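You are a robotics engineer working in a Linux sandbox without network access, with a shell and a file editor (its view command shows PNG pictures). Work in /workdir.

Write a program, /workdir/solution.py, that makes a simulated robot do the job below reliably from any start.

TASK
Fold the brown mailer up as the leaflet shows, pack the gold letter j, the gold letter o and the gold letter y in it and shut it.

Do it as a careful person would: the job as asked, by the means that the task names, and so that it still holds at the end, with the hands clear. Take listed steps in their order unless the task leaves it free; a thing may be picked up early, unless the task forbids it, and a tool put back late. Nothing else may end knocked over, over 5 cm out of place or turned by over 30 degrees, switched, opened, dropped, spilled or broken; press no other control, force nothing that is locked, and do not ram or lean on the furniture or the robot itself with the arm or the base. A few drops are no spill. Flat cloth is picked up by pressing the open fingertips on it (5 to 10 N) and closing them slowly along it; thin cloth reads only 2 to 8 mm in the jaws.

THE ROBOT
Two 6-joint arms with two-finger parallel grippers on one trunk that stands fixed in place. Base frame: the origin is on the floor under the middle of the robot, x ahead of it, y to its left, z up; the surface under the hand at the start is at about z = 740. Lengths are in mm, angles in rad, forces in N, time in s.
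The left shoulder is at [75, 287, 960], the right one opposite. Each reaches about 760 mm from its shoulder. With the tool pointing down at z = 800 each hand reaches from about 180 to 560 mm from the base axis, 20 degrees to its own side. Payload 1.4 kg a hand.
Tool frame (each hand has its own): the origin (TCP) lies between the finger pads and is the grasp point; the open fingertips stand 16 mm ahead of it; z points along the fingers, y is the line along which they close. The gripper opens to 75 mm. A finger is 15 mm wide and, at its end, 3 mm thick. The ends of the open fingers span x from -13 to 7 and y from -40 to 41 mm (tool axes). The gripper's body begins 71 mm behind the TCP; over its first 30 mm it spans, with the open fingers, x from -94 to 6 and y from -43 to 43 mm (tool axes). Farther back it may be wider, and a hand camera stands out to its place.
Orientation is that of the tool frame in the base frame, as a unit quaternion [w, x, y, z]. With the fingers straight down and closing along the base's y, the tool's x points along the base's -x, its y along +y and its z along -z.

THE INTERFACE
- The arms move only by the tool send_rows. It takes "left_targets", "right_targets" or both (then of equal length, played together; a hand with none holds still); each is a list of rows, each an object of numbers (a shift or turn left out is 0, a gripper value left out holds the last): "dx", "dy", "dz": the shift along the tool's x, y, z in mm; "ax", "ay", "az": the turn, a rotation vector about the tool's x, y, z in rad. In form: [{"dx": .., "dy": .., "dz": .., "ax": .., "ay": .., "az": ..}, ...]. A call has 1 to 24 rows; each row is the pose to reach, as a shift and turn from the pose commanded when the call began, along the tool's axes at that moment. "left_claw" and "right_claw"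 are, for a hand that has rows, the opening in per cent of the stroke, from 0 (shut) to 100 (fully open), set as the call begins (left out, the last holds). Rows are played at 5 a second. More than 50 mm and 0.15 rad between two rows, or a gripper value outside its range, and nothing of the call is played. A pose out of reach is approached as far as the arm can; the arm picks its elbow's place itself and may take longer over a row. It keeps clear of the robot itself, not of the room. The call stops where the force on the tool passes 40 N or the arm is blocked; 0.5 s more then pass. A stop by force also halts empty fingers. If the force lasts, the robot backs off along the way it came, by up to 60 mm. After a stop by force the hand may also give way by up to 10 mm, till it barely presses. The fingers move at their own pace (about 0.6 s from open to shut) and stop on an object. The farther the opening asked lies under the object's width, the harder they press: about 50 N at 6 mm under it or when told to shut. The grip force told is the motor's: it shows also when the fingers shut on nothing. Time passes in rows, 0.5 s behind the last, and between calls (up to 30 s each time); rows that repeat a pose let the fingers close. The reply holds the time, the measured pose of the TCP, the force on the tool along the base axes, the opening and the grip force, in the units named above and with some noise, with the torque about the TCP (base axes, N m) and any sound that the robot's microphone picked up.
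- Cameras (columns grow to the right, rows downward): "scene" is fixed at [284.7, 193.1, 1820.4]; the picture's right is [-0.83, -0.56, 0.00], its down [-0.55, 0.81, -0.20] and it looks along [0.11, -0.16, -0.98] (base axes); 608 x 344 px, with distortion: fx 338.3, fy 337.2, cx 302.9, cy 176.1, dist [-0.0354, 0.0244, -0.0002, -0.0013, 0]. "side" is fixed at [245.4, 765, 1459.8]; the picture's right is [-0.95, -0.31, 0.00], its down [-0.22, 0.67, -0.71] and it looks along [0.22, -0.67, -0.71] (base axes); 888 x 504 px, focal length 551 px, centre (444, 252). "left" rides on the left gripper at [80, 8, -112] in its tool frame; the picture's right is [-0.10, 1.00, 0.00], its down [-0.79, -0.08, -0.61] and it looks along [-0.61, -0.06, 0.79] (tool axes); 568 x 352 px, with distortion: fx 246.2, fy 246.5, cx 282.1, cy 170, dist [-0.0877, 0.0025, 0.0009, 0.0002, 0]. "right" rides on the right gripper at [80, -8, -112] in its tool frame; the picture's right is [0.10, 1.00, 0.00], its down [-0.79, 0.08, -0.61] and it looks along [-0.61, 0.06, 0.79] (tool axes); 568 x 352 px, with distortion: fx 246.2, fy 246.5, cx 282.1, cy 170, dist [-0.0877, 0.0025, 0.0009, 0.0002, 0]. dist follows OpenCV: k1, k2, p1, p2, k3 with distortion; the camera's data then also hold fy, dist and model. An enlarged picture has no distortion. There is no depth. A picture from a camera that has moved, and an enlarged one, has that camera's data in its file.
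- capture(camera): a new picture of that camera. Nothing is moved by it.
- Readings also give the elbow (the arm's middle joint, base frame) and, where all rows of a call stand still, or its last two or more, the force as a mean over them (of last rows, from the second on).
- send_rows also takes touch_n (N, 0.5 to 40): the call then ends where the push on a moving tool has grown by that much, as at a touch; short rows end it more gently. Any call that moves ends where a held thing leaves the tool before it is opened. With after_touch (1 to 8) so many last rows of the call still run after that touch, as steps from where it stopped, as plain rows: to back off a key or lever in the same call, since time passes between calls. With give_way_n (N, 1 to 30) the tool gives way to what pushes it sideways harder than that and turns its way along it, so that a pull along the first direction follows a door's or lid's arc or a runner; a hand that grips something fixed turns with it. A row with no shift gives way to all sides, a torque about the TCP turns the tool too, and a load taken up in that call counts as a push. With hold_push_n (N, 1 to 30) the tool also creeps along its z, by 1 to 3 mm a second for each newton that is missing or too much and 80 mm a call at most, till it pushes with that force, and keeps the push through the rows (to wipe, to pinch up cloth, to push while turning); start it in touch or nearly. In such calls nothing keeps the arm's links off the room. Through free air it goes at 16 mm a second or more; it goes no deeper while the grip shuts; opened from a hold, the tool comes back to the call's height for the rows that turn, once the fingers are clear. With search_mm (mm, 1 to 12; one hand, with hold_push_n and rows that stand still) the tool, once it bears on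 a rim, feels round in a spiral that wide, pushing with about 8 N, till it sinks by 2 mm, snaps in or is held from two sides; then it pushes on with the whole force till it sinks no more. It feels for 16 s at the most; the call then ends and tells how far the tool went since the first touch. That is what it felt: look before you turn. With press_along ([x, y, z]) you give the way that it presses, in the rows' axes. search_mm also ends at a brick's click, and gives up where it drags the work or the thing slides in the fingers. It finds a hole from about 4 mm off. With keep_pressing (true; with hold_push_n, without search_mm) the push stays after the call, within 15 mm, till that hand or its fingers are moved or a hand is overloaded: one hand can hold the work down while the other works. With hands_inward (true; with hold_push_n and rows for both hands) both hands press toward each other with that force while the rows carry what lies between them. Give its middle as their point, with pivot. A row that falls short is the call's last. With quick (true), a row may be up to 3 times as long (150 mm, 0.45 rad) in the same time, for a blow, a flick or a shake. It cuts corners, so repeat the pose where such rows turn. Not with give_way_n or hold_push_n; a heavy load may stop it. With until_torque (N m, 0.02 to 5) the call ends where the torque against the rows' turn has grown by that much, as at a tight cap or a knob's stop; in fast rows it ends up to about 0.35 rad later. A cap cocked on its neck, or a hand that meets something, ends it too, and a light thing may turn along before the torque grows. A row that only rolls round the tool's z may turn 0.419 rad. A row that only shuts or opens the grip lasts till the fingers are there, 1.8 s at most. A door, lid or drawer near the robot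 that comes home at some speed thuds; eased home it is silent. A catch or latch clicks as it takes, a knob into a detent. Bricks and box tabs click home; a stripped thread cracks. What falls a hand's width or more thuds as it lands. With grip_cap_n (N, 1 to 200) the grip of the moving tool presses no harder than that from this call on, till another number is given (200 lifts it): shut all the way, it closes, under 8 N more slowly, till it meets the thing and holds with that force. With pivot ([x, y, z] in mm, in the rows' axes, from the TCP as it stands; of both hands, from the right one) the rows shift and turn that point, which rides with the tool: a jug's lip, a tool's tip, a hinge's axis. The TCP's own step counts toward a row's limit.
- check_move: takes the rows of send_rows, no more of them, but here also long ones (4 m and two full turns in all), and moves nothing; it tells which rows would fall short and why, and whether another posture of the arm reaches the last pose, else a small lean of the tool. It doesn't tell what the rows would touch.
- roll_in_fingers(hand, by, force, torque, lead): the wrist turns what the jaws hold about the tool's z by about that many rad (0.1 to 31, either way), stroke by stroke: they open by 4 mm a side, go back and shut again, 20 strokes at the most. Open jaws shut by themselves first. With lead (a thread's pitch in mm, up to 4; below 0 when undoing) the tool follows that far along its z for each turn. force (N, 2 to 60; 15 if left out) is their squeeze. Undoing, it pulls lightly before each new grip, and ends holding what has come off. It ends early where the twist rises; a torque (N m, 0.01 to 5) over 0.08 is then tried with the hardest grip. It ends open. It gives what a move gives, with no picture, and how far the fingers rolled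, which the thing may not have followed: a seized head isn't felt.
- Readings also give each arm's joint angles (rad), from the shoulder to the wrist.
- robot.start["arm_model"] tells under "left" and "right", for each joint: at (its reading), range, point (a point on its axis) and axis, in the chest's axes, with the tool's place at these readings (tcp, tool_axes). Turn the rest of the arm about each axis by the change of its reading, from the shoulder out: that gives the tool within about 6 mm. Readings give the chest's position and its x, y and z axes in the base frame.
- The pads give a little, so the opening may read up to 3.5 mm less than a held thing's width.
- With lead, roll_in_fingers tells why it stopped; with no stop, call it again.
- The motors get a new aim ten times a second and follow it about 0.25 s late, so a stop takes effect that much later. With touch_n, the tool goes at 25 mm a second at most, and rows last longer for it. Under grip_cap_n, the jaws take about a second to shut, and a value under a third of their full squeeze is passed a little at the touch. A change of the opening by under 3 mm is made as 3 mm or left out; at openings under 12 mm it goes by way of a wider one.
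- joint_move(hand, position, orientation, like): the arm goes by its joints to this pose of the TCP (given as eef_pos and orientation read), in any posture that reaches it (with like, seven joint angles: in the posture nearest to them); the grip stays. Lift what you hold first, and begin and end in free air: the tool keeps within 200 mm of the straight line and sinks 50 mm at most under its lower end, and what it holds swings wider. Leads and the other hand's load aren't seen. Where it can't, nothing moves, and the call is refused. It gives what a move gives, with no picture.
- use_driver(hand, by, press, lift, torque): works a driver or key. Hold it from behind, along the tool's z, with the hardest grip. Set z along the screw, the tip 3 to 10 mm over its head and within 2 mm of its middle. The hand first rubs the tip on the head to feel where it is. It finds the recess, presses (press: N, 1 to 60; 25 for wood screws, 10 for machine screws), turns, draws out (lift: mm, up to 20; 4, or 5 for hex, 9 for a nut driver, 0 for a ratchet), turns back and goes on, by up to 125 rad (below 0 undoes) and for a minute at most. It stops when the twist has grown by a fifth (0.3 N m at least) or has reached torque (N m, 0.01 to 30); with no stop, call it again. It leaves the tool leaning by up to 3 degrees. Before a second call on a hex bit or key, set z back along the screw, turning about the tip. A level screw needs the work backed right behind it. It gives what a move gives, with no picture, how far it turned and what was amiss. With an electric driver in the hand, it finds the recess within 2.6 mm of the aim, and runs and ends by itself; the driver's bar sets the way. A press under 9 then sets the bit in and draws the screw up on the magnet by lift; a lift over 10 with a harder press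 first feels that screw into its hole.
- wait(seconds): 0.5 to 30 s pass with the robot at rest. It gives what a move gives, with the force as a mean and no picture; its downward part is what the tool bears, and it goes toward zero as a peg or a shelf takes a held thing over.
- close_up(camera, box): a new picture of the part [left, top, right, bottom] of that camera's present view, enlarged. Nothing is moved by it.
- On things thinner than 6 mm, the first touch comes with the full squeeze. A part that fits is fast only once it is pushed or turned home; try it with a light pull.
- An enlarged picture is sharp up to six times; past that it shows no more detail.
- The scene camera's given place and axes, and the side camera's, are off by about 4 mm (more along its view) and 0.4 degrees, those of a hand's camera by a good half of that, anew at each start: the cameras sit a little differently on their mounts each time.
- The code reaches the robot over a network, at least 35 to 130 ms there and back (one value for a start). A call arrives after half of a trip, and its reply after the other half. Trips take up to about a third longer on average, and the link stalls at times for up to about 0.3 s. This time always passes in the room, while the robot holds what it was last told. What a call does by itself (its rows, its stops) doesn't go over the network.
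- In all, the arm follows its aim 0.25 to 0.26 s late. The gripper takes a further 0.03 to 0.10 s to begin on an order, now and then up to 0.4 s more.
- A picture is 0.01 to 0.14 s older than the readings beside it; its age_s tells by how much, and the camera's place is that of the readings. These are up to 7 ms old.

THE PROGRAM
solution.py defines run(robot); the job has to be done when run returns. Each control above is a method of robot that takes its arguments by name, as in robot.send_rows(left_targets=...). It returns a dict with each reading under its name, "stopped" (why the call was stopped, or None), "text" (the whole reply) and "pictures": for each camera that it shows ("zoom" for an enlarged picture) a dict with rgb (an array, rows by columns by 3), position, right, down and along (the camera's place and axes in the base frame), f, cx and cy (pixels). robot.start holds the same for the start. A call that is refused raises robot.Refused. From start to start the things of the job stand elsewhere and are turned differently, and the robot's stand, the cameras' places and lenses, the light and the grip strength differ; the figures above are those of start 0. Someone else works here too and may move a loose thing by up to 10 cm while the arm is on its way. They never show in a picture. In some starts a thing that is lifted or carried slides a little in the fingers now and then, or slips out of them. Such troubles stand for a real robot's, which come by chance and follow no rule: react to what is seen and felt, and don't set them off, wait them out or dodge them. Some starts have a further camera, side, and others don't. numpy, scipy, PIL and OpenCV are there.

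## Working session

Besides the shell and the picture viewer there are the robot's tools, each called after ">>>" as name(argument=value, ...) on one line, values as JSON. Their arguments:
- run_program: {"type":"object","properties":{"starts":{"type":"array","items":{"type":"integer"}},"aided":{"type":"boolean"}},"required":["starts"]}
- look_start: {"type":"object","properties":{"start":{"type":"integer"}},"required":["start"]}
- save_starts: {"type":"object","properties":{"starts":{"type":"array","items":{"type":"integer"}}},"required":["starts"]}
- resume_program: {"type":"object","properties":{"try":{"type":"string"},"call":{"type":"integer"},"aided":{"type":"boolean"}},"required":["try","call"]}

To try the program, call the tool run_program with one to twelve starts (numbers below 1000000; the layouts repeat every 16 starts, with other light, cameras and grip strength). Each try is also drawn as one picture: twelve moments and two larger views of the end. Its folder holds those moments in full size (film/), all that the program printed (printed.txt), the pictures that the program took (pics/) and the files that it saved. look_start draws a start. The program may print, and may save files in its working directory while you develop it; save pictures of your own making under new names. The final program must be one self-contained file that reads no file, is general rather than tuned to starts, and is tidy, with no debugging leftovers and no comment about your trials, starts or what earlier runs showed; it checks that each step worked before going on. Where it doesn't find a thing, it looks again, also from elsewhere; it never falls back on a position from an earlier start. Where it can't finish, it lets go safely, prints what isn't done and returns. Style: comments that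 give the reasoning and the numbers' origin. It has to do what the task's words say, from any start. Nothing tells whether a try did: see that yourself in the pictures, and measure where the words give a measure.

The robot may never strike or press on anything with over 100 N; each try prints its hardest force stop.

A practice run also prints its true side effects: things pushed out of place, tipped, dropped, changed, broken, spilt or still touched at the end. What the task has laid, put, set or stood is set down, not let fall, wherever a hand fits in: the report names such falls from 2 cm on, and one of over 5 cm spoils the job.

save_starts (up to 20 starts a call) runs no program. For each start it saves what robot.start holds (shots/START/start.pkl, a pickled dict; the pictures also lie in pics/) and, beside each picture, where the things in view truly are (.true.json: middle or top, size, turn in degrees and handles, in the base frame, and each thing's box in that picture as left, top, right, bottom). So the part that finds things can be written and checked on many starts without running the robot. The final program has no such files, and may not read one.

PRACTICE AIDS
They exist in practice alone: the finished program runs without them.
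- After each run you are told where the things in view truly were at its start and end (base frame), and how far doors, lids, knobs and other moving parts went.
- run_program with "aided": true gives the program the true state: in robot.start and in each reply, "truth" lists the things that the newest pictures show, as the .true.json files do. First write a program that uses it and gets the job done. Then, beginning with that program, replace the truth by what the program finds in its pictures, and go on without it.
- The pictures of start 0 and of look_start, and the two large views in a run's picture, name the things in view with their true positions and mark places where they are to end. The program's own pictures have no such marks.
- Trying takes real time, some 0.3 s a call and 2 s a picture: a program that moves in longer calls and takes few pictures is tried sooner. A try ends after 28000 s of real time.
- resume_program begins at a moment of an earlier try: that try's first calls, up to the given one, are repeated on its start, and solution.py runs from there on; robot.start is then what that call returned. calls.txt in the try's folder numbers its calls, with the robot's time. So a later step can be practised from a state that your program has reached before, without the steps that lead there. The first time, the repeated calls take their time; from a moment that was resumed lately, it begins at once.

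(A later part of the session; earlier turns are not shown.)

```bash
cd /workdir/dev; cat k6_work.py k7_look.py
```

```text
from k5_letters import *  # DEV

U, V = np.array([1.0, 0, 0]), np.array([0, 1.0, 0])


def up(tool, height):
    return shifted(tool, [0, 0, height])


def crease_turn(name, degrees):
    """The motion that turns a panel about its crease, with its parent lying flat."""
    _, point, axis, _ = PANELS[name]
    return hinge(np.array([*point, CARD / 2]), (*axis, 0), degrees * DEG)


def lid_places(lid, tuck):
    """Poses of the lid and the tuck on the folded box."""
    places = panel_poses({"back": 90, "lid": lid, "tuck": tuck})
    return places["lid"], places["tuck"]


def parking_place(arm):
    return pose([170, 540 * arm.side, 1000], attitude(50 * arm.side))


class Moving:
    """Motions of the hands, given in the mailer's frame."""

    def __init__(self, robot):
        self.robot, self.hands = robot, Hands(robot)
        self.left, self.right = self.hands.left, self.hands.right
        self.box = station(400, 50, 0)     # the middle of the table, till the mailer has been found
        self.angles = {}                   # of the creases that have been folded, in degrees
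        self.note = lambda *a, **k: None  # DEV

    def go(self, arm, tools, speed=100.0, jaws=None, **options):
        tools = tools if isinstance(tools, list) else [tools]
        self.hands.move(arm, [self.box @ tool for tool in tools], speed, jaws, **options)

    def where(self, arm):
        return inv(self.box) @ arm.tool

    def bearing(self, arm, tool, newtons, point=None, sideways=(0, 0, 0)):
        """The pose to command so that the hand stays at tool and bears down with that force."""
        tool = self.box @ tool
        point = apply(tool, [0, 0, FINGERTIP]) if point is None else apply(self.box, point)
        return inv(self.box) @ pressed(arm.side, tool, newtons * self.box[:3, :3] @ (np.array([0, 0, -1]) + sideways), point)

    def clearance(self, arm, tool, opening, load):
        """Distance from the hand at tool to the raised panels and to the other hand."""
        other = self.hands.other(arm)
        points = apply(tool, np.r_[hand_points(opening), load])
        to_hand = cKDTree(apply(self.where(other), hand_points(other.width))).query(points)[0].min() - 6
        return min(card_clearance(points, self.angles), to_hand, points[:, 2].min(),
                   wrist_clearance(tool, self.where(other)) + 10)

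    def travel(self, arm, tool, jaws=None, load=np.zeros((0, 3)), speed=220):
        """Through free air, by the first of some ways round that keeps the hand 15 mm off everything,
        or, near the ends, no closer than it is there.  The jaws shut on leaving, or open on arrival."""
        start = inv(self.box) @ arm.aim
        ends = [(end[:3, 3], self.clearance(arm, end, arm.width, load) - 3) for end in (start, tool)]

        def spare(place):
            wanted = min(15, *(room + 0.15 * np.linalg.norm(place[:3, 3] - at) for at, room in ends))
            return self.clearance(arm, place, arm.width, load) - wanted

        detours = [(0, 0, 0), (0, 0, 40), (0, 80, 0), (0, 0, 90), (0, 100, 50), (-60, 0, 50), (0, 190, 0), (-60, 130, 60),
                   (0, 0, 150), (0, 190, 90), (-60, 260, 40)]
        offsets = [np.multiply(detour, [1, arm.side, 1]) for detour in detours]
        ways = []
        for i, k in sorted(itertools.product(range(len(offsets)), repeat=2), key=sum):
            stops = [self.box @ t for t in (start, shifted(start, offsets[i]), shifted(tool, offsets[k]), tool)]
            if min(arm.margin(stop) for stop in stops[1:3]) < min(0.03, arm.margin(stops[0]), arm.margin(stops[3])):
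                continue
            path = stops[:2] + arm.swing_path(*stops[1:3]) + stops[3:]
            ways.append((min(spare(inv(self.box) @ between(a, b, share)) for a, b in zip(path, path[1:])
                             for share in np.linspace(0, 1, int(np.linalg.norm(a[:3, 3] - b[:3, 3]) / 14) + 2)[1:]), path))
            if ways[-1][0] >= 0:
                break
        room, path = max(ways, key=lambda way: way[0])
        self.note("travel", room=room, a=ends[0][1], b=ends[1][1], tried=len(ways))  # DEV
        shutting = jaws is not None and jaws < arm.width
        self.hands.move(arm, path[1:], speed, **({"jaws": jaws, "grip_cap_n": 200} if shutting else {}))
        if arm.adrift:
            self.hands.jump(arm, path[-1])
        if jaws is not None and not shutting:
            self.go(arm, tool, jaws=jaws, grip_cap_n=200)

    def park(self, *arms):
        """Beside the table, where the scene camera sees past the arm."""
        for arm in arms:
            if gap(arm.aim, parking_place(arm)) > 40:
                self.travel(arm, inv(self.box) @ parking_place(arm))

    def lift_off(self, arm, height=90):
        """Straight up.  Where that is beyond the wrist's travel, the fingers lean away from the shoulder."""
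        here = self.where(arm)
        goal, axis = up(here, height), unit(np.cross(here[:3, 3] - apply(inv(self.box), arm_root(arm.side)), [0, 0, 1]))

        def plan(lean):
            return [hinge(goal[:3, 3], axis, lean * DEG) @ goal]

        self.go(arm, [up(here, 4)] + plan(self.choose(arm, (0, 6, 12, 18, 26, 34), plan, 0.03)), 150)

    def retreat(self):
        """Ease every push, let go, and rise over the flaps, which may spring up to 160 mm, before going aside."""
        for arm in (self.left, self.right):
            if gap(arm.aim, parking_place(arm)) > 40:
                with contextlib.suppress(Setback):
                    self.go(arm, self.where(arm), 60)
                    self.go(arm, self.where(arm), jaws=arm.width + 20 * (arm.width > 1), grip_cap_n=200, rest=2)
                    self.lift_off(arm, max(200 - self.where(arm)[2, 3], 50))
        for arm in (self.left, self.right):
            try:
                self.park(arm)
            except Setback:
                self.hands.jump(arm, parking_place(arm))

    def choose(self, arm, choices, plan, enough=0.15):
        """The first choice whose poses all leave the arm some room, or else the one that leaves most."""
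        other = self.hands.other(arm).aim
        best = (-np.inf, None)
        for choice in choices:
            room = min(min(arm.margin(self.box @ tool), wrist_clearance(self.box @ tool, other) / 150)
                       for tool in plan(choice))
            best = max(best, (room, choice), key=lambda entry: entry[0])
            if room > enough:
                break
        return best[1]
from k6_work import *  # DEV

BOARD = TABLE + 9      # top of the board that the letters lie on


def better(fit, bolder):
    """A flap's end can stand in for the mailer's, so a fit that departs further from what was expected
    counts only where it meets clearly more of the rim."""
    return bolder if bolder.share > fit.share + 0.05 else fit


class Looking(Moving):
    """Keeps track of the mailer with the scene camera, and uses the hands' cameras from nearby."""

    def __init__(self, robot):
        super().__init__(robot)
        self.scene_error = np.eye(4)       # from the scene camera's stated pose to its fitted one
        self.casts = {name: colour_cast(robot.start["pictures"][name], name != "scene") for name in ("scene", "left", "right")}
        self.locked = set()                # panels that the tabs hold at right angles

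    def scene_photo(self, points=None):
        """The whole scene, or the part with these points enlarged."""
        if points is None:
            picture = self.robot.capture(camera="scene")["pictures"]["scene"]
        else:
            whole = self.robot.start["pictures"]["scene"]
            at = Photo(whole, self.scene_error @ camera_pose(whole), self.casts["scene"]).pixels(points)
            size = np.array(whole["rgb"].shape[1::-1])
            box = np.r_[np.clip(at.min(0) - 14, 0, size - 28), np.clip(at.max(0) + 14, 28, size)]
            picture = self.robot.close_up(camera="scene", box=box.tolist())["pictures"]["zoom"]
        photo = Photo(picture, self.scene_error @ camera_pose(picture), self.casts["scene"])
        for arm in (self.left, self.right):
            photo.hide(arm_parts(arm.side, arm.read, arm.tool, arm.width))
        return photo

    def hand_photo(self, arm):
        self.hands.take(self.robot.wait(seconds=0.5))      # pictures are up to 0.14 s older than their pose
        picture = self.robot.capture(camera=arm.hand)["pictures"][arm.hand]
        photo = Photo(picture, arm.camera(picture), self.casts[arm.hand])
        photo.hide(finger_parts(arm.tool, arm.width))
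        return photo

    def overviews(self):
        """Photos of the table with the arms parked: the scene camera's, and if need be each hand's from above."""
        self.park(self.left, self.right)
        yield self.scene_photo()
        for arm in (self.right, self.left):
            self.travel(arm, inv(self.box) @ pose([300, 200 * arm.side, 1010], attitude(0, 14)), jaws=75)
            photo = self.hand_photo(arm)
            self.park(arm)
            yield photo

    def fit_mailer(self, box, names=(), spreads=(ON_TABLE,)):
        """Fit to a close-up of the place box.  The named panels may be at any angle."""
        angles = dict(self.angles)
        states = (angles, {**angles, **dict.fromkeys(names, 0)})
        photo = self.scene_photo(np.concatenate([faces[0] for state in states for faces in edge_points(box, state)]))

        def fit(box):
            play = dict.fromkeys(("lid", "tuck", ("wing", 1), ("wing", -1)), 3) if angles.get("back", 0) > 45 else {}
            play.update({name: 1.5 if name in self.locked else 6 for name in angles})
            best = Fit(photo, box, angles, spreads[0], play)
            for spread in spreads[1:] * int(best.share < 0.96):
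                best = better(best, Fit(photo, box, angles, spread, play))
            return best

        if names:
            box = fit(box).box
            for name in names + names[:-1]:
                angles[name] = panel_angle(photo, box, angles, name, range(0, 105, 4))
        return fit(box)

    def find_mailer(self, names=(), spread=ON_TABLE, turns=range(-44, 45, 4)):
        for photo in self.overviews():
            fit = self.fit_mailer(search_mailer(photo, self.box, self.angles, 300, turns), names, [spread])
            if fit.share > 0.7:
                return fit
        raise Unfinished("the mailer cannot be made out")

    def settle(self, fit):
        """Take the fitted place as the mailer's.  Gives how far that is from where it was thought to be."""
        before, self.box = self.box, station(*fit.box[:2, 3], heading_of(fit.box))
        self.note("look", fit=fit, before=before)  # DEV
        return gap(before, self.box)

    def with_walls(self, names):
        walls = ("back", "front", ("outer", 1), ("outer", -1))
        return names + tuple(name for name in walls if name in self.angles and name not in names)

    def look(self, *names):
        """Follow the mailer, and the named panels, with the hands where they are.
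        A good fit meets over nine tenths of the rim."""
        fit = self.fit_mailer(self.box, names, [IN_PLACE, ON_TABLE])
        if fit.share < 0.8:      # a wall or flap may stand otherwise than was thought
            fit = better(fit, self.fit_mailer(self.box, self.with_walls(names), [IN_PLACE]))
        if fit.share < 0.8:      # or the mailer may lie elsewhere
            elsewhere = search_mailer(self.scene_photo(), self.box, self.angles, 130, range(-44, 45, 4))
            fit = better(fit, self.fit_mailer(elsewhere, names))
        expect(fit.share > 0.55, "the mailer does not look as it should")
        self.angles.update({name: fit.angles[name] for name in names})
        return self.settle(fit)

    def survey(self, *names):
        """With the arms out of the way, measure the angles of the named panels."""
        self.park(self.right, self.left)
        fit = self.fit_mailer(self.box, names)
        if fit.share < 0.75:
            fit = self.find_mailer(self.with_walls(names))
        self.settle(fit)
        self.angles.update({name: fit.angles[name] for name in names})
        self.note("survey", *names)  # DEV

    def approach(self, arm, tool, jaws=None):
        """To a pose near the mailer, which may have been shifted meanwhile."""
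        self.travel(arm, tool, jaws)
        shift = self.look()
        if shift > 30:
            raise Setback("the mailer has been moved")
        if shift > 4:
            self.go(arm, tool)

    def calibration_views(self, arm):
        """Seven poses that show much of the blank from 265 mm, and differ as widely as can be in the joints."""
        photo = self.hand_photo(arm)
        edges = np.concatenate([faces[1] for faces in edge_points(self.box, {})])
        views = []
        for heading, lean, bank, u, v in itertools.product((-70, -45, -20, 5, 25), (-15, 0, 15, 30), (-15, 0, 15),
                                                           (0, 50, 100, 150), (-50, 30, 110, 190)):
            axes = attitude(heading * arm.side, lean, bank * arm.side)
            eye = apply(self.box, [u, v * arm.side, 0]) - 265 * axes @ [-0.35, 0, 0.94]
            tool = pose(eye - axes @ arm.mount[:3, 3], axes)
            # Nearer to the robot than x = 200, the beam that carries the arms hides the blank's front.
            if eye[0] > 200 and tool[2, 3] > TABLE + 85 and arm.margin(tool) > 0.12:
                photo.camera = tool @ arm.mount
                seen = sample(photo.clear, photo.pixels(edges)).mean()
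                views += [(seen, inverse(arm.side, tool)[0], tool)] * int(seen > 0.2)
        views = sorted(views, key=lambda view: -view[0])[:max(len(views) * 2 // 3, 12)]
        chosen = views[:1]
        while 0 < len(chosen) < 7:
            chosen.append(max(views, key=lambda view: min(np.linalg.norm(view[1] - other[1]) for other in chosen)))
        return [view[2] for view in chosen]

    def calibrate(self, arm):
        """Fit the arm's errors to its camera's views of the flat blank.  Gives whether that worked."""
        arm.sightings = []
        for tool in self.calibration_views(arm):
            with contextlib.suppress(Setback):      # a view from short of the pose serves as well
                self.travel(arm, inv(self.box) @ tool)
            photo = self.hand_photo(arm)
            fit = max((Fit(photo, guess, {}, IN_HAND)
                       for guess in (self.box, search_mailer(photo, self.box, {}, 60, range(-12, 13, 3)))),
                      key=lambda fit: fit.share)
            self.note("sighting", fit=fit, arm=arm)  # DEV
            if fit.share * fit.points > 55 and fit.share > 0.8:
                arm.add_sighting(photo, self.box, fit)
        before = self.box
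        self.survey()
        return len(arm.sightings) >= 5 and gap(before, self.box) < 3

    def find_letters(self, names):
        """The letters outside the mailer; looks from elsewhere till all of names are among them."""
        grid = level_grid(np.array([450, -50, BOARD + 12]), 480, 3)
        in_box = (np.abs(apply(inv(self.box), grid)[..., :2]) < [WALL_U + 5, SIDE_V + 5]).all(2)
        on_table = ~in_box & (np.abs(grid[..., 0] - 450) < 330)
        for by_hand, photo in enumerate(self.overviews()):
            gold = (sample(photo.gold, photo.pixels(grid)) > 0.5) & on_table
            _, labels, stats, _ = cv2.connectedComponentsWithStats(cv2.dilate(gold.astype(np.uint8), np.ones((3, 3))))
            areas = stats[:, cv2.CC_STAT_AREA] * 9      # a letter with its margin covers 1500 to 3000 square mm
            spots = [np.r_[grid[labels == k].mean(0)[:2], BOARD] for k in np.argsort(np.abs(areas - 2200))[:5]
                     if 700 < areas[k] < 9000]
            found = read_letters([(photo if by_hand else self.scene_photo(level_grid(spot, 45, 45).reshape(-1, 3)), spot)
                                  for spot in spots], 40, 0.7)
            grey, clear = (sample(layer, photo.pixels(grid)) for layer in (photo.grey, photo.clear))
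            for letter in found.values():      # the board is half as bright as the table, a shadow at least two thirds
                around = (np.abs(np.linalg.norm(grid - letter.place[:3, 3], axis=2) - 40) < 6) & (clear > 0.9)
                dark = np.mean(grey[around] < 0.62 * np.percentile(grey[on_table & (clear > 0.9)], 60)) if around.any() else 1
                letter.place[2, 3] = BOARD if dark > 0.1 else TABLE
                self.note("dark %.2f" % dark)  # DEV
            self.note("letters", found=found)  # DEV
            if all(name in found for name in names):
                break
        return found

    def see_letter(self, arm, letter):
        """Its place by the hand's camera, which leaves out most of the arm's errors."""
        seen = search_letter(self.hand_photo(arm), letter, 24, 24)
        self.note("seen", found={"b": seen}, arm=arm)  # DEV
        return seen

    def look_inside(self):
        """The letters on the mailer's floor, seen from over the left wall."""
        self.park(self.right)
        self.approach(self.left, pose([-12, -10, 178], attitude(-90, -10)), jaws=75)
        photo = self.hand_photo(self.left)
        found = read_letters([(photo, apply(self.box, [0, v, CARD])) for v in (-50, 0, 50)], 36, 0.55)
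        self.note("inside", found=found)  # DEV
        self.park(self.left)
        return found

    def lid_angle(self, arm, tool):
        """From above a lid that stands ajar looks shut; from low beside the mailer it shows against the table."""
        self.travel(arm, tool, jaws=75)
        photo = self.hand_photo(arm)
        self.park(arm)
        angle = panel_angle(photo, self.box, self.angles, "lid", range(0, 93, 2))
        fit = Fit(photo, self.box, {**self.angles, "lid": angle}, np.r_[[2] * 3, [0.005] * 3], {"lid": 6})
        self.note("lid angle %.0f %.0f %.2f %d" % (angle, fit.angles["lid"], fit.share, fit.points), "lid", "tuck")  # DEV
        return fit.angles["lid"]
```

```bash
cd /workdir/dev; cat k8_fold.py
```

```text
from k7_look import *  # DEV


def flap(side):
    return ("outer", side), ("rim", side), ("inner", side)


class Folding(Looking):
    """The folds.  Paths follow the panels' arcs about their creases."""

    def hold_down(self, arm, point, banks=(40, 25, 10)):
        def plan(choice):
            tool = tip_at(point, attitude(0, choice[0], -arm.side * choice[1]), x=5 * np.sign(choice[0]))
            return [up(tool, 70), up(tool, 8), self.bearing(arm, up(tool, 2), 12)]

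        path = plan(self.choose(arm, [(lean, bank) for bank in banks for lean in (10, 22, 34, 0, -12, 44)], plan))
        self.approach(arm, path[0], jaws=0)
        self.go(arm, path[1:])
        self.note("hold")  # DEV

    def straddle(self, name):
        """Lift a panel that lies flat: one fingertip stands on the card at the crease, the other takes the
        panel's end, and the hand turns about the crease."""
        arm, side = self.left, name[1]
        u, length, turn = {"back ear": (90, EAR_END - EAR_V, 52), "front ear": (-82, EAR_END - EAR_V, 52),
                           "inner": (-20 if side == 1 else 0, SIDE_END - INNER_V, 48)}[name[0]]
        crease = abs(PANELS[name][1][1])
        opening = min(length + 4, 75)
        foot = np.array([u, side * (crease + length - opening), CARD])

        def plan(lean, deeper=0.0):
            axes = attitude(0, lean, -side * np.degrees((CARD + deeper) / opening))
            tool = tip_at([u, side * (crease + length), -deeper], axes, x=6 * np.sign(lean), y=side * opening / 2)
            near = [shifted(tool, [0, side * out, z]) for out, z in ((12, 70), (12, 8), (12, -1), (-3, -1))]
            return near + [self.bearing(arm, crease_turn(name, a) @ tool, 20, foot) for a in np.linspace(0, turn, 6)]

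        lean = self.choose(arm, (15, 22, 30, 38, 8, 0, -8), plan)
        for deeper in (1.5, 3, 4.5):      # a fingertip that stands too high rides over the card's end
            path = plan(lean, deeper)
            self.approach(arm, path[0], jaws=opening)
            self.reach(arm, path[1:4], 50)
            self.note("tips")  # DEV
            self.go(arm, path[4], 40)
            self.note("tips")  # DEV
            self.go(arm, path[4], jaws=0, grip_cap_n=7.5, rest=1)
            self.note("tips")  # DEV
            self.go(arm, path[5:], 70)
            self.note("raised", name)  # DEV
            lifted = arm.width > length / 2
            self.go(arm, path[-1] if lifted else up(self.where(arm), 10), jaws=75, grip_cap_n=200, rest=1)
            self.go(arm, [up(self.where(arm), 8), up(self.where(arm), 30)])
            if lifted:
                self.travel(arm, up(path[0], 15))
                self.angles[name] = 20
                return
        raise Setback("a panel's end slips from the finger")

    def fold_ear(self, arm, name):
        side = name[1]
        u = 88 if name[0] == "back ear" else -84

        def plan(choice):
            lean, bank, end_bank = choice

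            def finger(angle, radius, below, up_finger=0):
                axes = attitude(0, lean, -side * np.interp(angle, (60, 130), (bank, end_bank)))
                point = apply(crease_turn(name, angle), [u, side * (EAR_V + radius), CARD / 2 - below])
                return tip_at(point + up_finger * axes[:, 2], axes)

            scoop = [finger(a, EAR_END - EAR_V, 0, 12) for a in (18, 27, 36, 45, 55)]
            beside = shifted(scoop[0], [0, side * 18, 0])
            return ([up(beside, 70), beside] + scoop
                    + [finger(a, 45, 4.5) for a in (75, 100, 120, 140, 160, 172, 183, 160, 135, 110, 85, 70)]
                    + [up(finger(70, 52, 4.5), 50)])

        path = plan(self.choose(arm, [(lean, *banks) for banks in ((22, 0), (12, -10), (40, 40))
                                      for lean in (15, 25, 35, 5, -5)], plan))
        self.approach(arm, path[0], jaws=0)
        self.go(arm, path[1:7], 70)
        self.note("scooped", name)  # DEV
        self.go(arm, path[7:14], 80, rest=1)
        self.note("over", name)  # DEV
        self.go(arm, path[14:], 100)
        self.angles[name] = 89
        self.note("free", name)  # DEV

    def ear_grip(self, name, wall_angle, lean, reach=(44, 48)):
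        """Tool pose with the jaws on a standing ear."""
        wall = PANELS[name][0]
        u = WALL_U + reach[0]
        point = apply(crease_turn(wall, wall_angle), [u if wall == "back" else -u, name[1] * EAR_V, reach[1]])
        return pose(point, attitude(0, lean))

    def slide(self, arm, tool, goal):
        """Carry the mailer over the table, gripped at tool, until its frame is at goal."""
        start = self.box
        self.hands.move(arm, [between(start, goal, k) @ tool for k in np.linspace(0, 1, 6)[1:]], 70, rest=1)
        self.box = goal

    def pinch(self, arm, tool, above):
        self.approach(arm, above, jaws=34)
        self.go(arm, tool, 100)
        self.go(arm, tool, jaws=0, grip_cap_n=40, rest=1)
        self.note("pinch")  # DEV
        expect(arm.width > 1, "the fingers missed the ear")

    def let_go(self, arm, height=75):
        self.go(arm, self.where(arm), jaws=30, grip_cap_n=200)
        self.lift_off(arm, height)

    def raise_wall(self, wall, enough, most):
        """Pinch the wall's left ear and turn the hand with it about the crease.  The wrist has 50 to 60 degrees
        for that; each stroke leaves the wall higher, and the last one keeps hold of it."""
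        arm, way = self.left, 1 if wall == "back" else -1

        def turned(grip, start, end):
            """The crease's spring would lift the floor off the table, so the hand also bears down."""
            return [self.bearing(arm, crease_turn(wall, a - start) @ grip, np.interp(a, (15, 50), (0, 4)),
                                 np.array([way * WALL_U, EAR_V, 0])) for a in np.linspace(start, end, 6)]

        def last_lean(angle):
            return np.interp(angle, (50, 90), (48, 56) if wall == "back" else (-44, -26))

        for _ in range(8):
            start = min(self.angles.get(wall, 0), most - 16)

            def plan(choice):
                lean, turn = choice
                grip = self.ear_grip((wall + " ear", 1), start, lean, (54, 34))
                above = pose(grip[:3, 3] + [0, 0, 50], attitude(0, lean + 8 * way))
                return [above] + [crease_turn(wall, a) @ grip for a in np.linspace(0, turn, 4)]

            choices = [(last_lean(start + turn) - way * (turn + spare), turn)
                       for turn in np.arange(min(most - start, 72), 15, -3) for spare in (0, 4, 8, 12)]
            lean, turn = self.choose(arm, choices, plan, 0.05)
            above, grip, *_, high = plan((lean, turn))
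            self.pinch(arm, grip, above)
            self.go(arm, turned(grip, start, start + turn)[1:], 60, rest=1)
            expect(arm.width > 1, "the ear slipped from the fingers")
            top = self.angles[wall] = start + turn
            self.note("wall %d+%d lean %d" % (start, turn, lean), "box", wall, "lid", (wall + " ear", 1))  # DEV
            self.look(wall)
            self.note("  seen %.0f" % self.angles[wall])  # DEV
            if self.angles[wall] < top - 6:      # the ear has turned in the fingers
                top = self.angles[wall]
            self.angles[wall] = top
            if top >= enough:
                return
            rest = self.angles[wall] = 0.6 * (top - 15) - (7 if wall == "back" else 1)
            self.go(arm, [crease_turn(wall, a - top) @ high for a in np.linspace(top, rest, 5)[1:]], 70)
            self.let_go(arm, 50)
        raise Setback(f"the {wall} wall could not be raised")

    def flap_point(self, side, angles, along, below):
        """A point on the side flap's inner wall, at a distance along it from its crease."""
        place = panel_poses(dict(zip((("outer", side), ("rim", side), ("inner", side)), angles)))["inner", side]
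        return apply(place, [0, side * (INNER_V + along), CARD / 2 - below])

    def raise_flap(self, arm, peak):
        side = arm.side
        start, rest = self.angles.get(("outer", side), 0), 0.6 * (peak - 15) - 2

        def plan(lean):
            def finger(angles, along, below, up_finger=0):
                axes = attitude(0, lean, -side * 42)
                return tip_at(self.flap_point(side, angles, along, below) + up_finger * axes[:, 2], axes)

            scoop = [finger(np.add(a, (start, 0, 0)), 70, 0, 14) for a in ((0, 0, 15), (3, 1, 20), (10, 4, 24), (20, 8, 28))]
            beside = shifted(scoop[0], [0, side * 28, 0])
            push = [finger((a, 8, 33), 55, 4.5) for a in np.linspace(start + 35, peak, 4)]
            back = [finger(a, 52, 4.5) for a in ((peak - 20, 10, 28), (rest + 3, 4, 22), (rest - 8, 0, 18))]
            return [up(beside, 70), beside] + scoop + push + back + [shifted(back[-1], [0, side * 45, 20]),
                                                                     shifted(back[-1], [0, side * 45, 80])]

        path = plan(self.choose(arm, (10, 20, 30, 0), plan))
        self.approach(arm, path[0], jaws=0)
        self.go(arm, path[1:6], 70)
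        self.note("scooped", *[(n, side) for n in ("outer", "rim", "inner")])  # DEV
        self.go(arm, path[6:10], 90)
        self.note("flap up", "box", *[(n, side) for n in ("outer", "rim", "inner")])  # DEV
        self.go(arm, path[10:], 120)
        self.angles.update({("outer", side): rest, ("rim", side): 1, ("inner", side): 22})
        self.note("free", *[(n, side) for n in ("outer", "rim", "inner")])  # DEV

    def prop_walls(self):
        """The left hand raises each wall in turn; the right hand's fingers take it over, lying across its ear."""
        holder, helper = self.right, self.left
        axes = attitude(-90, -38)
        edge = np.array([-27, 0, -1])

        def finger(angle, tilt, newtons):
            spot = apply(crease_turn("front", angle), [-WALL_U - 70.9, -EAR_V, 29])
            tool = hinge(spot, V, -tilt * DEG) @ pose(spot - axes @ (edge + [0, -33.5, 0]), axes)
            return self.bearing(holder, tool, newtons, spot + [0 if tilt else 33, 0, 0], 0.15 * U if tilt else 0 * U)

        def check_hold(tilt):
            expect(gap(self.where(holder), finger(90, tilt, 0), 0) < 18, "a wall has slipped from under the finger")

        self.raise_wall("front", 85, 92)
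        angle = self.angles["front"]
        self.travel(holder, up(finger(angle, 10, 0), 45), jaws=62)
        self.go(holder, [up(finger(angle, 10, 0), 10), finger(angle, 10, 4), finger(90, 10, 12)], 50, rest=1)
        self.note("front held", "box", "front", ("front ear", -1))  # DEV
        self.let_go(helper, 50)
        self.go(holder, finger(92, 10, 12), 40, rest=1)
        self.angles["front"] = 90
        self.note("front up %.0f" % gap(self.where(holder), finger(90, 10, 0), 0), "box", "front", ("front ear", -1))  # DEV
        check_hold(10)
        self.raise_wall("back", 85, 89)      # past 90 degrees, the lid's wing stands in the side flap's way
        self.go(holder, shifted(finger(92, 0, 18), -2 * U), 30, rest=1)
        for _ in range(3):
            for _ in range(2):      # the hand settles on both ears alike when it is commanded from where it has got to
                here = self.where(holder)
                self.go(holder, self.bearing(holder, here, 20, apply(here, edge) - 3 * U), 30, rest=1)
            self.note("both held %.0f" % gap(self.where(holder), finger(90, 0, 0), 0), "box", "front", "back", ("front ear", -1), ("back ear", -1))  # DEV
            self.let_go(helper, 100)
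            self.go(helper, shifted(self.where(helper), [0, 150, 15]), 150)
            self.note("helper off", "box", "front", "back", "lid", ("front ear", 1), ("back ear", 1))  # DEV
            check_hold(0)
            self.look("back", "front")
            self.note("  seen %.0f %.0f" % (self.angles["front"], self.angles["back"]))  # DEV
            lower = min(("front", "back"), key=self.angles.get)
            if self.angles[lower] > 78:      # else the ear would stand higher than the rim that is to cover it
                return
            self.raise_wall(lower, 85, 89)
        raise Setback("the walls do not stay up")

    def wall_grip(self, side):
        """Tool pose with the jaws deep over a side wall."""
        return tip_at([-18, side * 95, 22], attitude(0, 16))

    def roll_flap(self, arm):
        """One fingertip raises the outer wall and then wipes the rest of the flap over its top.  Rim and inner wall
        yield at nearly the same moment, to about 7 N at 25 mm.  Nearer, the fingertip catches in a crease;
        farther off, or sliding toward the creases, it bends the inner wall's alone."""
        side, rest = arm.side, self.angles["outer", arm.side]
        top = np.array([-22, side * SIDE_V, 76.5])

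        def finger(spot, opening, bank, lean=16):
            return tip_at(spot, attitude(0, lean, -side * bank), y=-side * (opening / 2 + 1.5))

        def on_flap(angles, along, *hand):
            return finger(self.flap_point(side, angles, along, 1.5) + top[0] * U, *hand)

        def plan(lean):
            bank = min(62 - 0.4 * rest, 54)
            under = [on_flap((rest + a, 1, 21), along, 6, bank, lean)
                     for a, along in ((max(-18, 4 - rest), 78), (max(-8, 7 - rest), 52), (3, 20), (9, -8))]
            rise = [on_flap((a, 0, 0), -16, 6, np.interp(a, (45, 88), (bank, 28)), np.interp(a, (56, 75), (lean, 16)))
                    for a in np.linspace(rest + 14, 90, 5)]
            return [shifted(under[0], [0, side * 22, z]) for z in (100, 0)] + under + rise

        path = plan(self.choose(arm, (16, 8, 2), plan, 0.1))
        self.approach(arm, path[0], jaws=6)
        self.go(arm, path[1:], 80)
        self.note("up", "box", *flap(side))  # DEV
        expect(gap(self.where(arm), path[-1], 0) < 20, "the flap does not come up")
        self.angles.update(dict(zip(flap(side), (90, 45, 45))))
        self.go(arm, [on_flap((90, 1, 21), -6, 44, 26)] * 3 + [on_flap((88, 0, 20), 22, 44, 24)], 50, jaws=44, rest=1)
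        slack, angle = np.zeros(3), 0
        for _ in range(16):
            tip = (apply(self.where(arm), [0, -side * 23.5, FINGERTIP]) - top) * [0, -side, 1]
            radius, reached = np.linalg.norm(tip), np.degrees(np.arctan2(tip[1], tip[2]))
            self.note(" r %.1f phi %.0f" % (radius, reached), *flap(side))  # DEV
            if angle > 132:
                return
            angle = np.clip(reached + np.interp(radius, (16, 22), (6, 25)), 5, 138)
            turn = rx(side * angle * DEG)
            spot = top + turn @ [0, 0, np.clip(radius + 2.5, 25, 26 + angle / 10)]
            bank = np.interp(angle, (24, 57, 97, 138), (24, 20, 20, 14))
            newtons = np.interp(angle, (5, 24, 57, 97, 138), (1, 3, 6, 6, 4))
            slack = self.follow(arm, [(finger(spot, 44, bank), newtons * turn @ [0, -side, 0.45], spot, None)], slack=slack)
        raise Setback("the flap does not roll over")

    def palm(self, side, height, bank=0, newtons=0):
        """The pose with the jaws over a side wall and the palm so high over its rim.  With newtons, the pose
        to command for that press; the soft arm presses harder on a line that slants away from its shoulder."""
        tool = hinge(np.array([0, side * 95, 48]), U, side * bank * DEG) @ tip_at([17, side * 95, 15.5 + height], attitude(0, 32))
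        spot = np.array([-32, side * 95, 79])
        slant = (spot - apply(inv(self.box), arm_root(side))) * [1, 1, 0] / 1400
        return self.bearing(self.left if side == 1 else self.right, tool, newtons, spot, slant)

    def seat_tabs(self, arm):
        """The jaws bring the tabs over their slots and the palm presses on the rim.  Clamped, the inner wall cannot
        slide down, and from an opening of 10.5 mm on the tabs stand on the floor; the double wall is 9 mm thick."""
        side = arm.side

        def move(height, bank=0, newtons=0, speed=40, **options):
            self.go(arm, self.palm(side, height, bank, newtons), speed, **options)
            self.note("seat h%d b%d N%d j%s" % (height, bank, newtons, options.get("jaws", "")), "box", *flap(side))  # DEV

        move(7, speed=60, jaws=40, grip_cap_n=200, rest=1)
        for k, newtons in enumerate((21, 24, 26, 26)):
            move(6, jaws=14, rest=2)
            expect(gap(self.where(arm), self.palm(side, 6), 0) < 22, "the hand does not get over the wall")
            move(4, jaws=0, rest=3)
            expect(arm.width > 5, "the wall is not between the fingers")
            if (k + self.variant) % 2 == 0:
                for opening in (9.4, 8.9, 8.4):
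                    move(3, jaws=opening, rest=4)
                    if arm.width < 10:
                        break
                move(-3, speed=25)
                for bank in (0, 5, -3, 2):
                    if self.hands.clicks < 2:
                        move(-3, bank, newtons, rest=1)
            else:
                move(-3, 0, 12, rest=1)
                move(-3, 14, newtons, rest=1)
                move(-3, 14, newtons, jaws=13, rest=2)
                for bank in (9, 5, 2):
                    if self.hands.clicks < 2:
                        move(-3, bank, newtons, 25, rest=1)
            move(-3, 2, newtons, jaws=17, rest=2)
            if self.hands.clicks >= 2:
                move(-3, 6, 26, rest=2)
                self.go(arm, self.where(arm), 60)
                self.note("seat end", "box", *flap(side))  # DEV
                return
        raise Setback("the tabs did not click")

    def roll_in(self, arm):
        if self.angles["outer", arm.side] < 75:
            self.roll_flap(arm)
        else:
            self.approach(arm, self.palm(arm.side, 90), jaws=40)
        self.keep("roll%d" % arm.side)  # DEV
        self.seat_tabs(arm)
        self.angles.update(dict.fromkeys(flap(arm.side), 90))
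        self.leave_wall(arm)

    def hold_wall(self, goal):
        """The left hand takes the mailer by its finished wall and slides it to goal."""
        grip = self.wall_grip(1)
        self.approach(self.left, up(grip, 90), jaws=34)
        self.go(self.left, grip, rest=1)
        self.go(self.left, grip, jaws=0, grip_cap_n=40, rest=2)
        self.note("wall held", "box")  # DEV
        expect(5 < self.left.width < 15, "the fingers missed the wall")
        self.look()
        self.slide(self.left, self.where(self.left), goal)

    def leave_wall(self, arm):
        self.go(arm, self.where(arm), jaws=26, grip_cap_n=200, rest=1)
        grip = shifted(self.wall_grip(arm.side), V * (apply(self.where(arm), [0, 0, -20])[1] - arm.side * 95))
        self.go(arm, grip, 50)
        self.go(arm, up(grip, 90), 150)

    def lid_path(self, side):
        """From before the upright lid, past the tuck's side edge, to where the jaws lie on the lid itself."""
        return [tip_at([u, side * v, z], attitude(-side * 90, lean, side * bank))
                for u, v, z, lean, bank in ((5, 128, 215, 42, 12), (WALL_U, 108, 212, 42, 8), (WALL_U, 70, 198, 45, 3),
                                            (WALL_U, 52, 181, 45, 0))]

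    def hold_lid(self, arm):
        path = self.lid_path(arm.side)
        self.approach(arm, path[0], jaws=44)
        self.go(arm, path[1:], 120)
        self.go(arm, path[-1], jaws=0, grip_cap_n=40, rest=2)
        self.note("lid held", "box", "lid", "tuck")  # DEV
        expect(arm.width > 1, "the fingers missed the lid")

    def release_lid(self, arm):
        self.go(arm, self.where(arm), jaws=44, grip_cap_n=200, rest=1)
        self.go(arm, self.lid_path(arm.side)[::-1], 150)

    def fold_wing(self, arm):
        side = arm.side

        def plan(bank):
            def finger(angle, gap=0.0):
                axes = attitude(0, np.interp(angle, (0, 80, 165), (0, 12, 56)), -side * bank)
                place = panel_poses({"back": 90, ("wing", side): angle})["wing", side]
                normal = -place[:3, 2]
                spot = apply(place, [LID_U + 68, side * (WING_V + 44), -gap])
                return tip_at(spot + normal * (np.abs(normal @ axes[:, :2]) @ [6.5, 3]), axes)

            behind = finger(0, 14)
            return ([shifted(finger(60), [35, side * 90, 20]), shifted(behind, [0, side * 45, 10]), behind]
                    + [finger(a) for a in (0, 20, 40, 60, 80, 100, 120, 140, 160, 176)] + [finger(176, -9)]
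                    + [finger(a) for a in (160, 140, 120, 100, 80)] + [shifted(finger(80), [-10, side * 70, 15])])

        path = plan(self.choose(arm, (45, 55, 35, 25), plan))
        self.approach(arm, path[0], jaws=0)
        self.go(arm, path[1:4], 120)
        self.go(arm, path[4:8], 80)
        self.note("wing 80", "box", "lid", ("wing", side))  # DEV
        self.go(arm, path[8:14], 80, rest=1)
        self.note("wing over", "box", "lid", ("wing", side))  # DEV
        self.go(arm, path[14:], 100)
        self.angles["wing", side] = 89
        self.note("free", "box", "lid", ("wing", side))  # DEV

    def crease_tuck(self, arm):
        grip = tip_at([WALL_U, arm.side * 58, 233], attitude(-arm.side * 90, 70))

        def turned(lid, tuck, newtons):
            place = lid_places(lid, tuck)[1]
            return self.bearing(arm, place @ inv(lid_places(0, 0)[1]) @ grip, newtons, apply(place, [TUCK_U, 0, 0]))

        self.go(arm, self.where(arm), jaws=24, grip_cap_n=200, rest=1)
        self.go(arm, grip)
        self.go(arm, grip, jaws=0, grip_cap_n=40, rest=2)
        self.go(arm, [turned(-4 * k, 102 * k, 6) for k in np.linspace(0, 1, 9)], 80, rest=1)
        self.note("tuck", "box", "lid", "tuck")  # DEV
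        self.angles["tuck"] = 46
        self.go(arm, [turned(-3, 85, 5), turned(-2, 65, 4), turned(0, 46, 0)], 90, rest=1)
        self.go(arm, self.where(arm), jaws=30, grip_cap_n=200, rest=1)
        self.go(arm, shifted(self.where(arm), [0, arm.side * 60, 10]), 100)
        self.note("free", "box", "lid", "tuck")  # DEV

    def follow(self, arm, steps, speed=50.0, slack=np.zeros(3)):
        """steps: (tool, force on the work, its point, jaws).  What the hand falls short by is added to the next
        step, since the joints' friction and the card's stiffness are known only roughly."""
        for tool, force, point, jaws in steps:
            self.go(arm, shifted(self.bearing(arm, tool, 1, point, force + np.array([0, 0, 1])), slack), speed, jaws, rest=1)
            slack = np.clip(slack + 0.8 * (tool[:3, 3] - self.where(arm)[:3, 3]), -14, 14)
            if jaws: self.note("follow %s" % slack.round(), "box", "lid", "tuck")  # DEV
        return slack

    def reach(self, arm, tools, speed=90):
        self.follow(arm, [(tool, np.zeros(3), None, None) for tool in tools], speed)

    def shut_lid(self, arm):
        def contacts(lid, tuck):
            on_lid, on_tuck = lid_places(lid, tuck)
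            return apply(on_lid, [TUCK_U - 36, 0, 0]), apply(on_tuck, [TUCK_U + 42, 0, 0])

        def finger(spot, front, opening, tilt, newtons, slant):
            """The front (+1) or the rear (-1) fingertip at a spot."""
            tool = tip_at(spot, attitude(-arm.side * 90, 18, arm.side * tilt), x=7, y=-front * arm.side * opening / 2)
            return tool, newtons * np.array([np.sin(slant * DEG), 0, -np.cos(slant * DEG)]), spot, opening

        def astride(lid):
            rear, front = contacts(lid, 117)
            return finger(front, 1, np.linalg.norm(rear - front), np.degrees(np.arctan2(*(rear - front)[[2, 0]])), 4, 0)

        start = finger(contacts(0, self.angles["tuck"])[1], 1, 56, 14, 0, 0)[0]
        self.approach(arm, shifted(start, [0, arm.side * 110, 28]), jaws=56)
        self.go(arm, up(start, 28))
        slack = self.follow(arm, [(up(start, 8), np.zeros(3), None, None)])
        slack = self.follow(arm, [finger(contacts(lid, tuck)[1], 1, 56, *rest) for lid, tuck, *rest in (
            (3, 60, 14, 1.5, 0), (9, 76, 10, 3, 3), (12, 92, 4, 4.5, 10), (12, 106, -3, 5, 14), (12, 115, -9, 5, 16))], slack=slack)
        slack = self.follow(arm, [astride(lid) for lid in (13, 24, 36, 48, 57, 63, 67, 67)], slack=slack)
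        self.angles.update(lid=67, tuck=105)
        self.follow(arm, [finger(contacts(lid, 0)[0], -1, opening, tilt, newtons, lid - 85) for lid, opening, tilt, newtons in (
            (68, 49, 25, 4), (70, 70, 6, 5), (78, 70, 0, 6), (86, 70, 0, 7), (90, 70, 0, 14))], slack=slack)
        self.angles.update(lid=90, tuck=90)
        self.go(arm, [self.where(arm), up(self.where(arm), 15)], 25)
        self.lift_off(arm, 70)
        self.note("off", "box", "lid", "tuck")  # DEV
```

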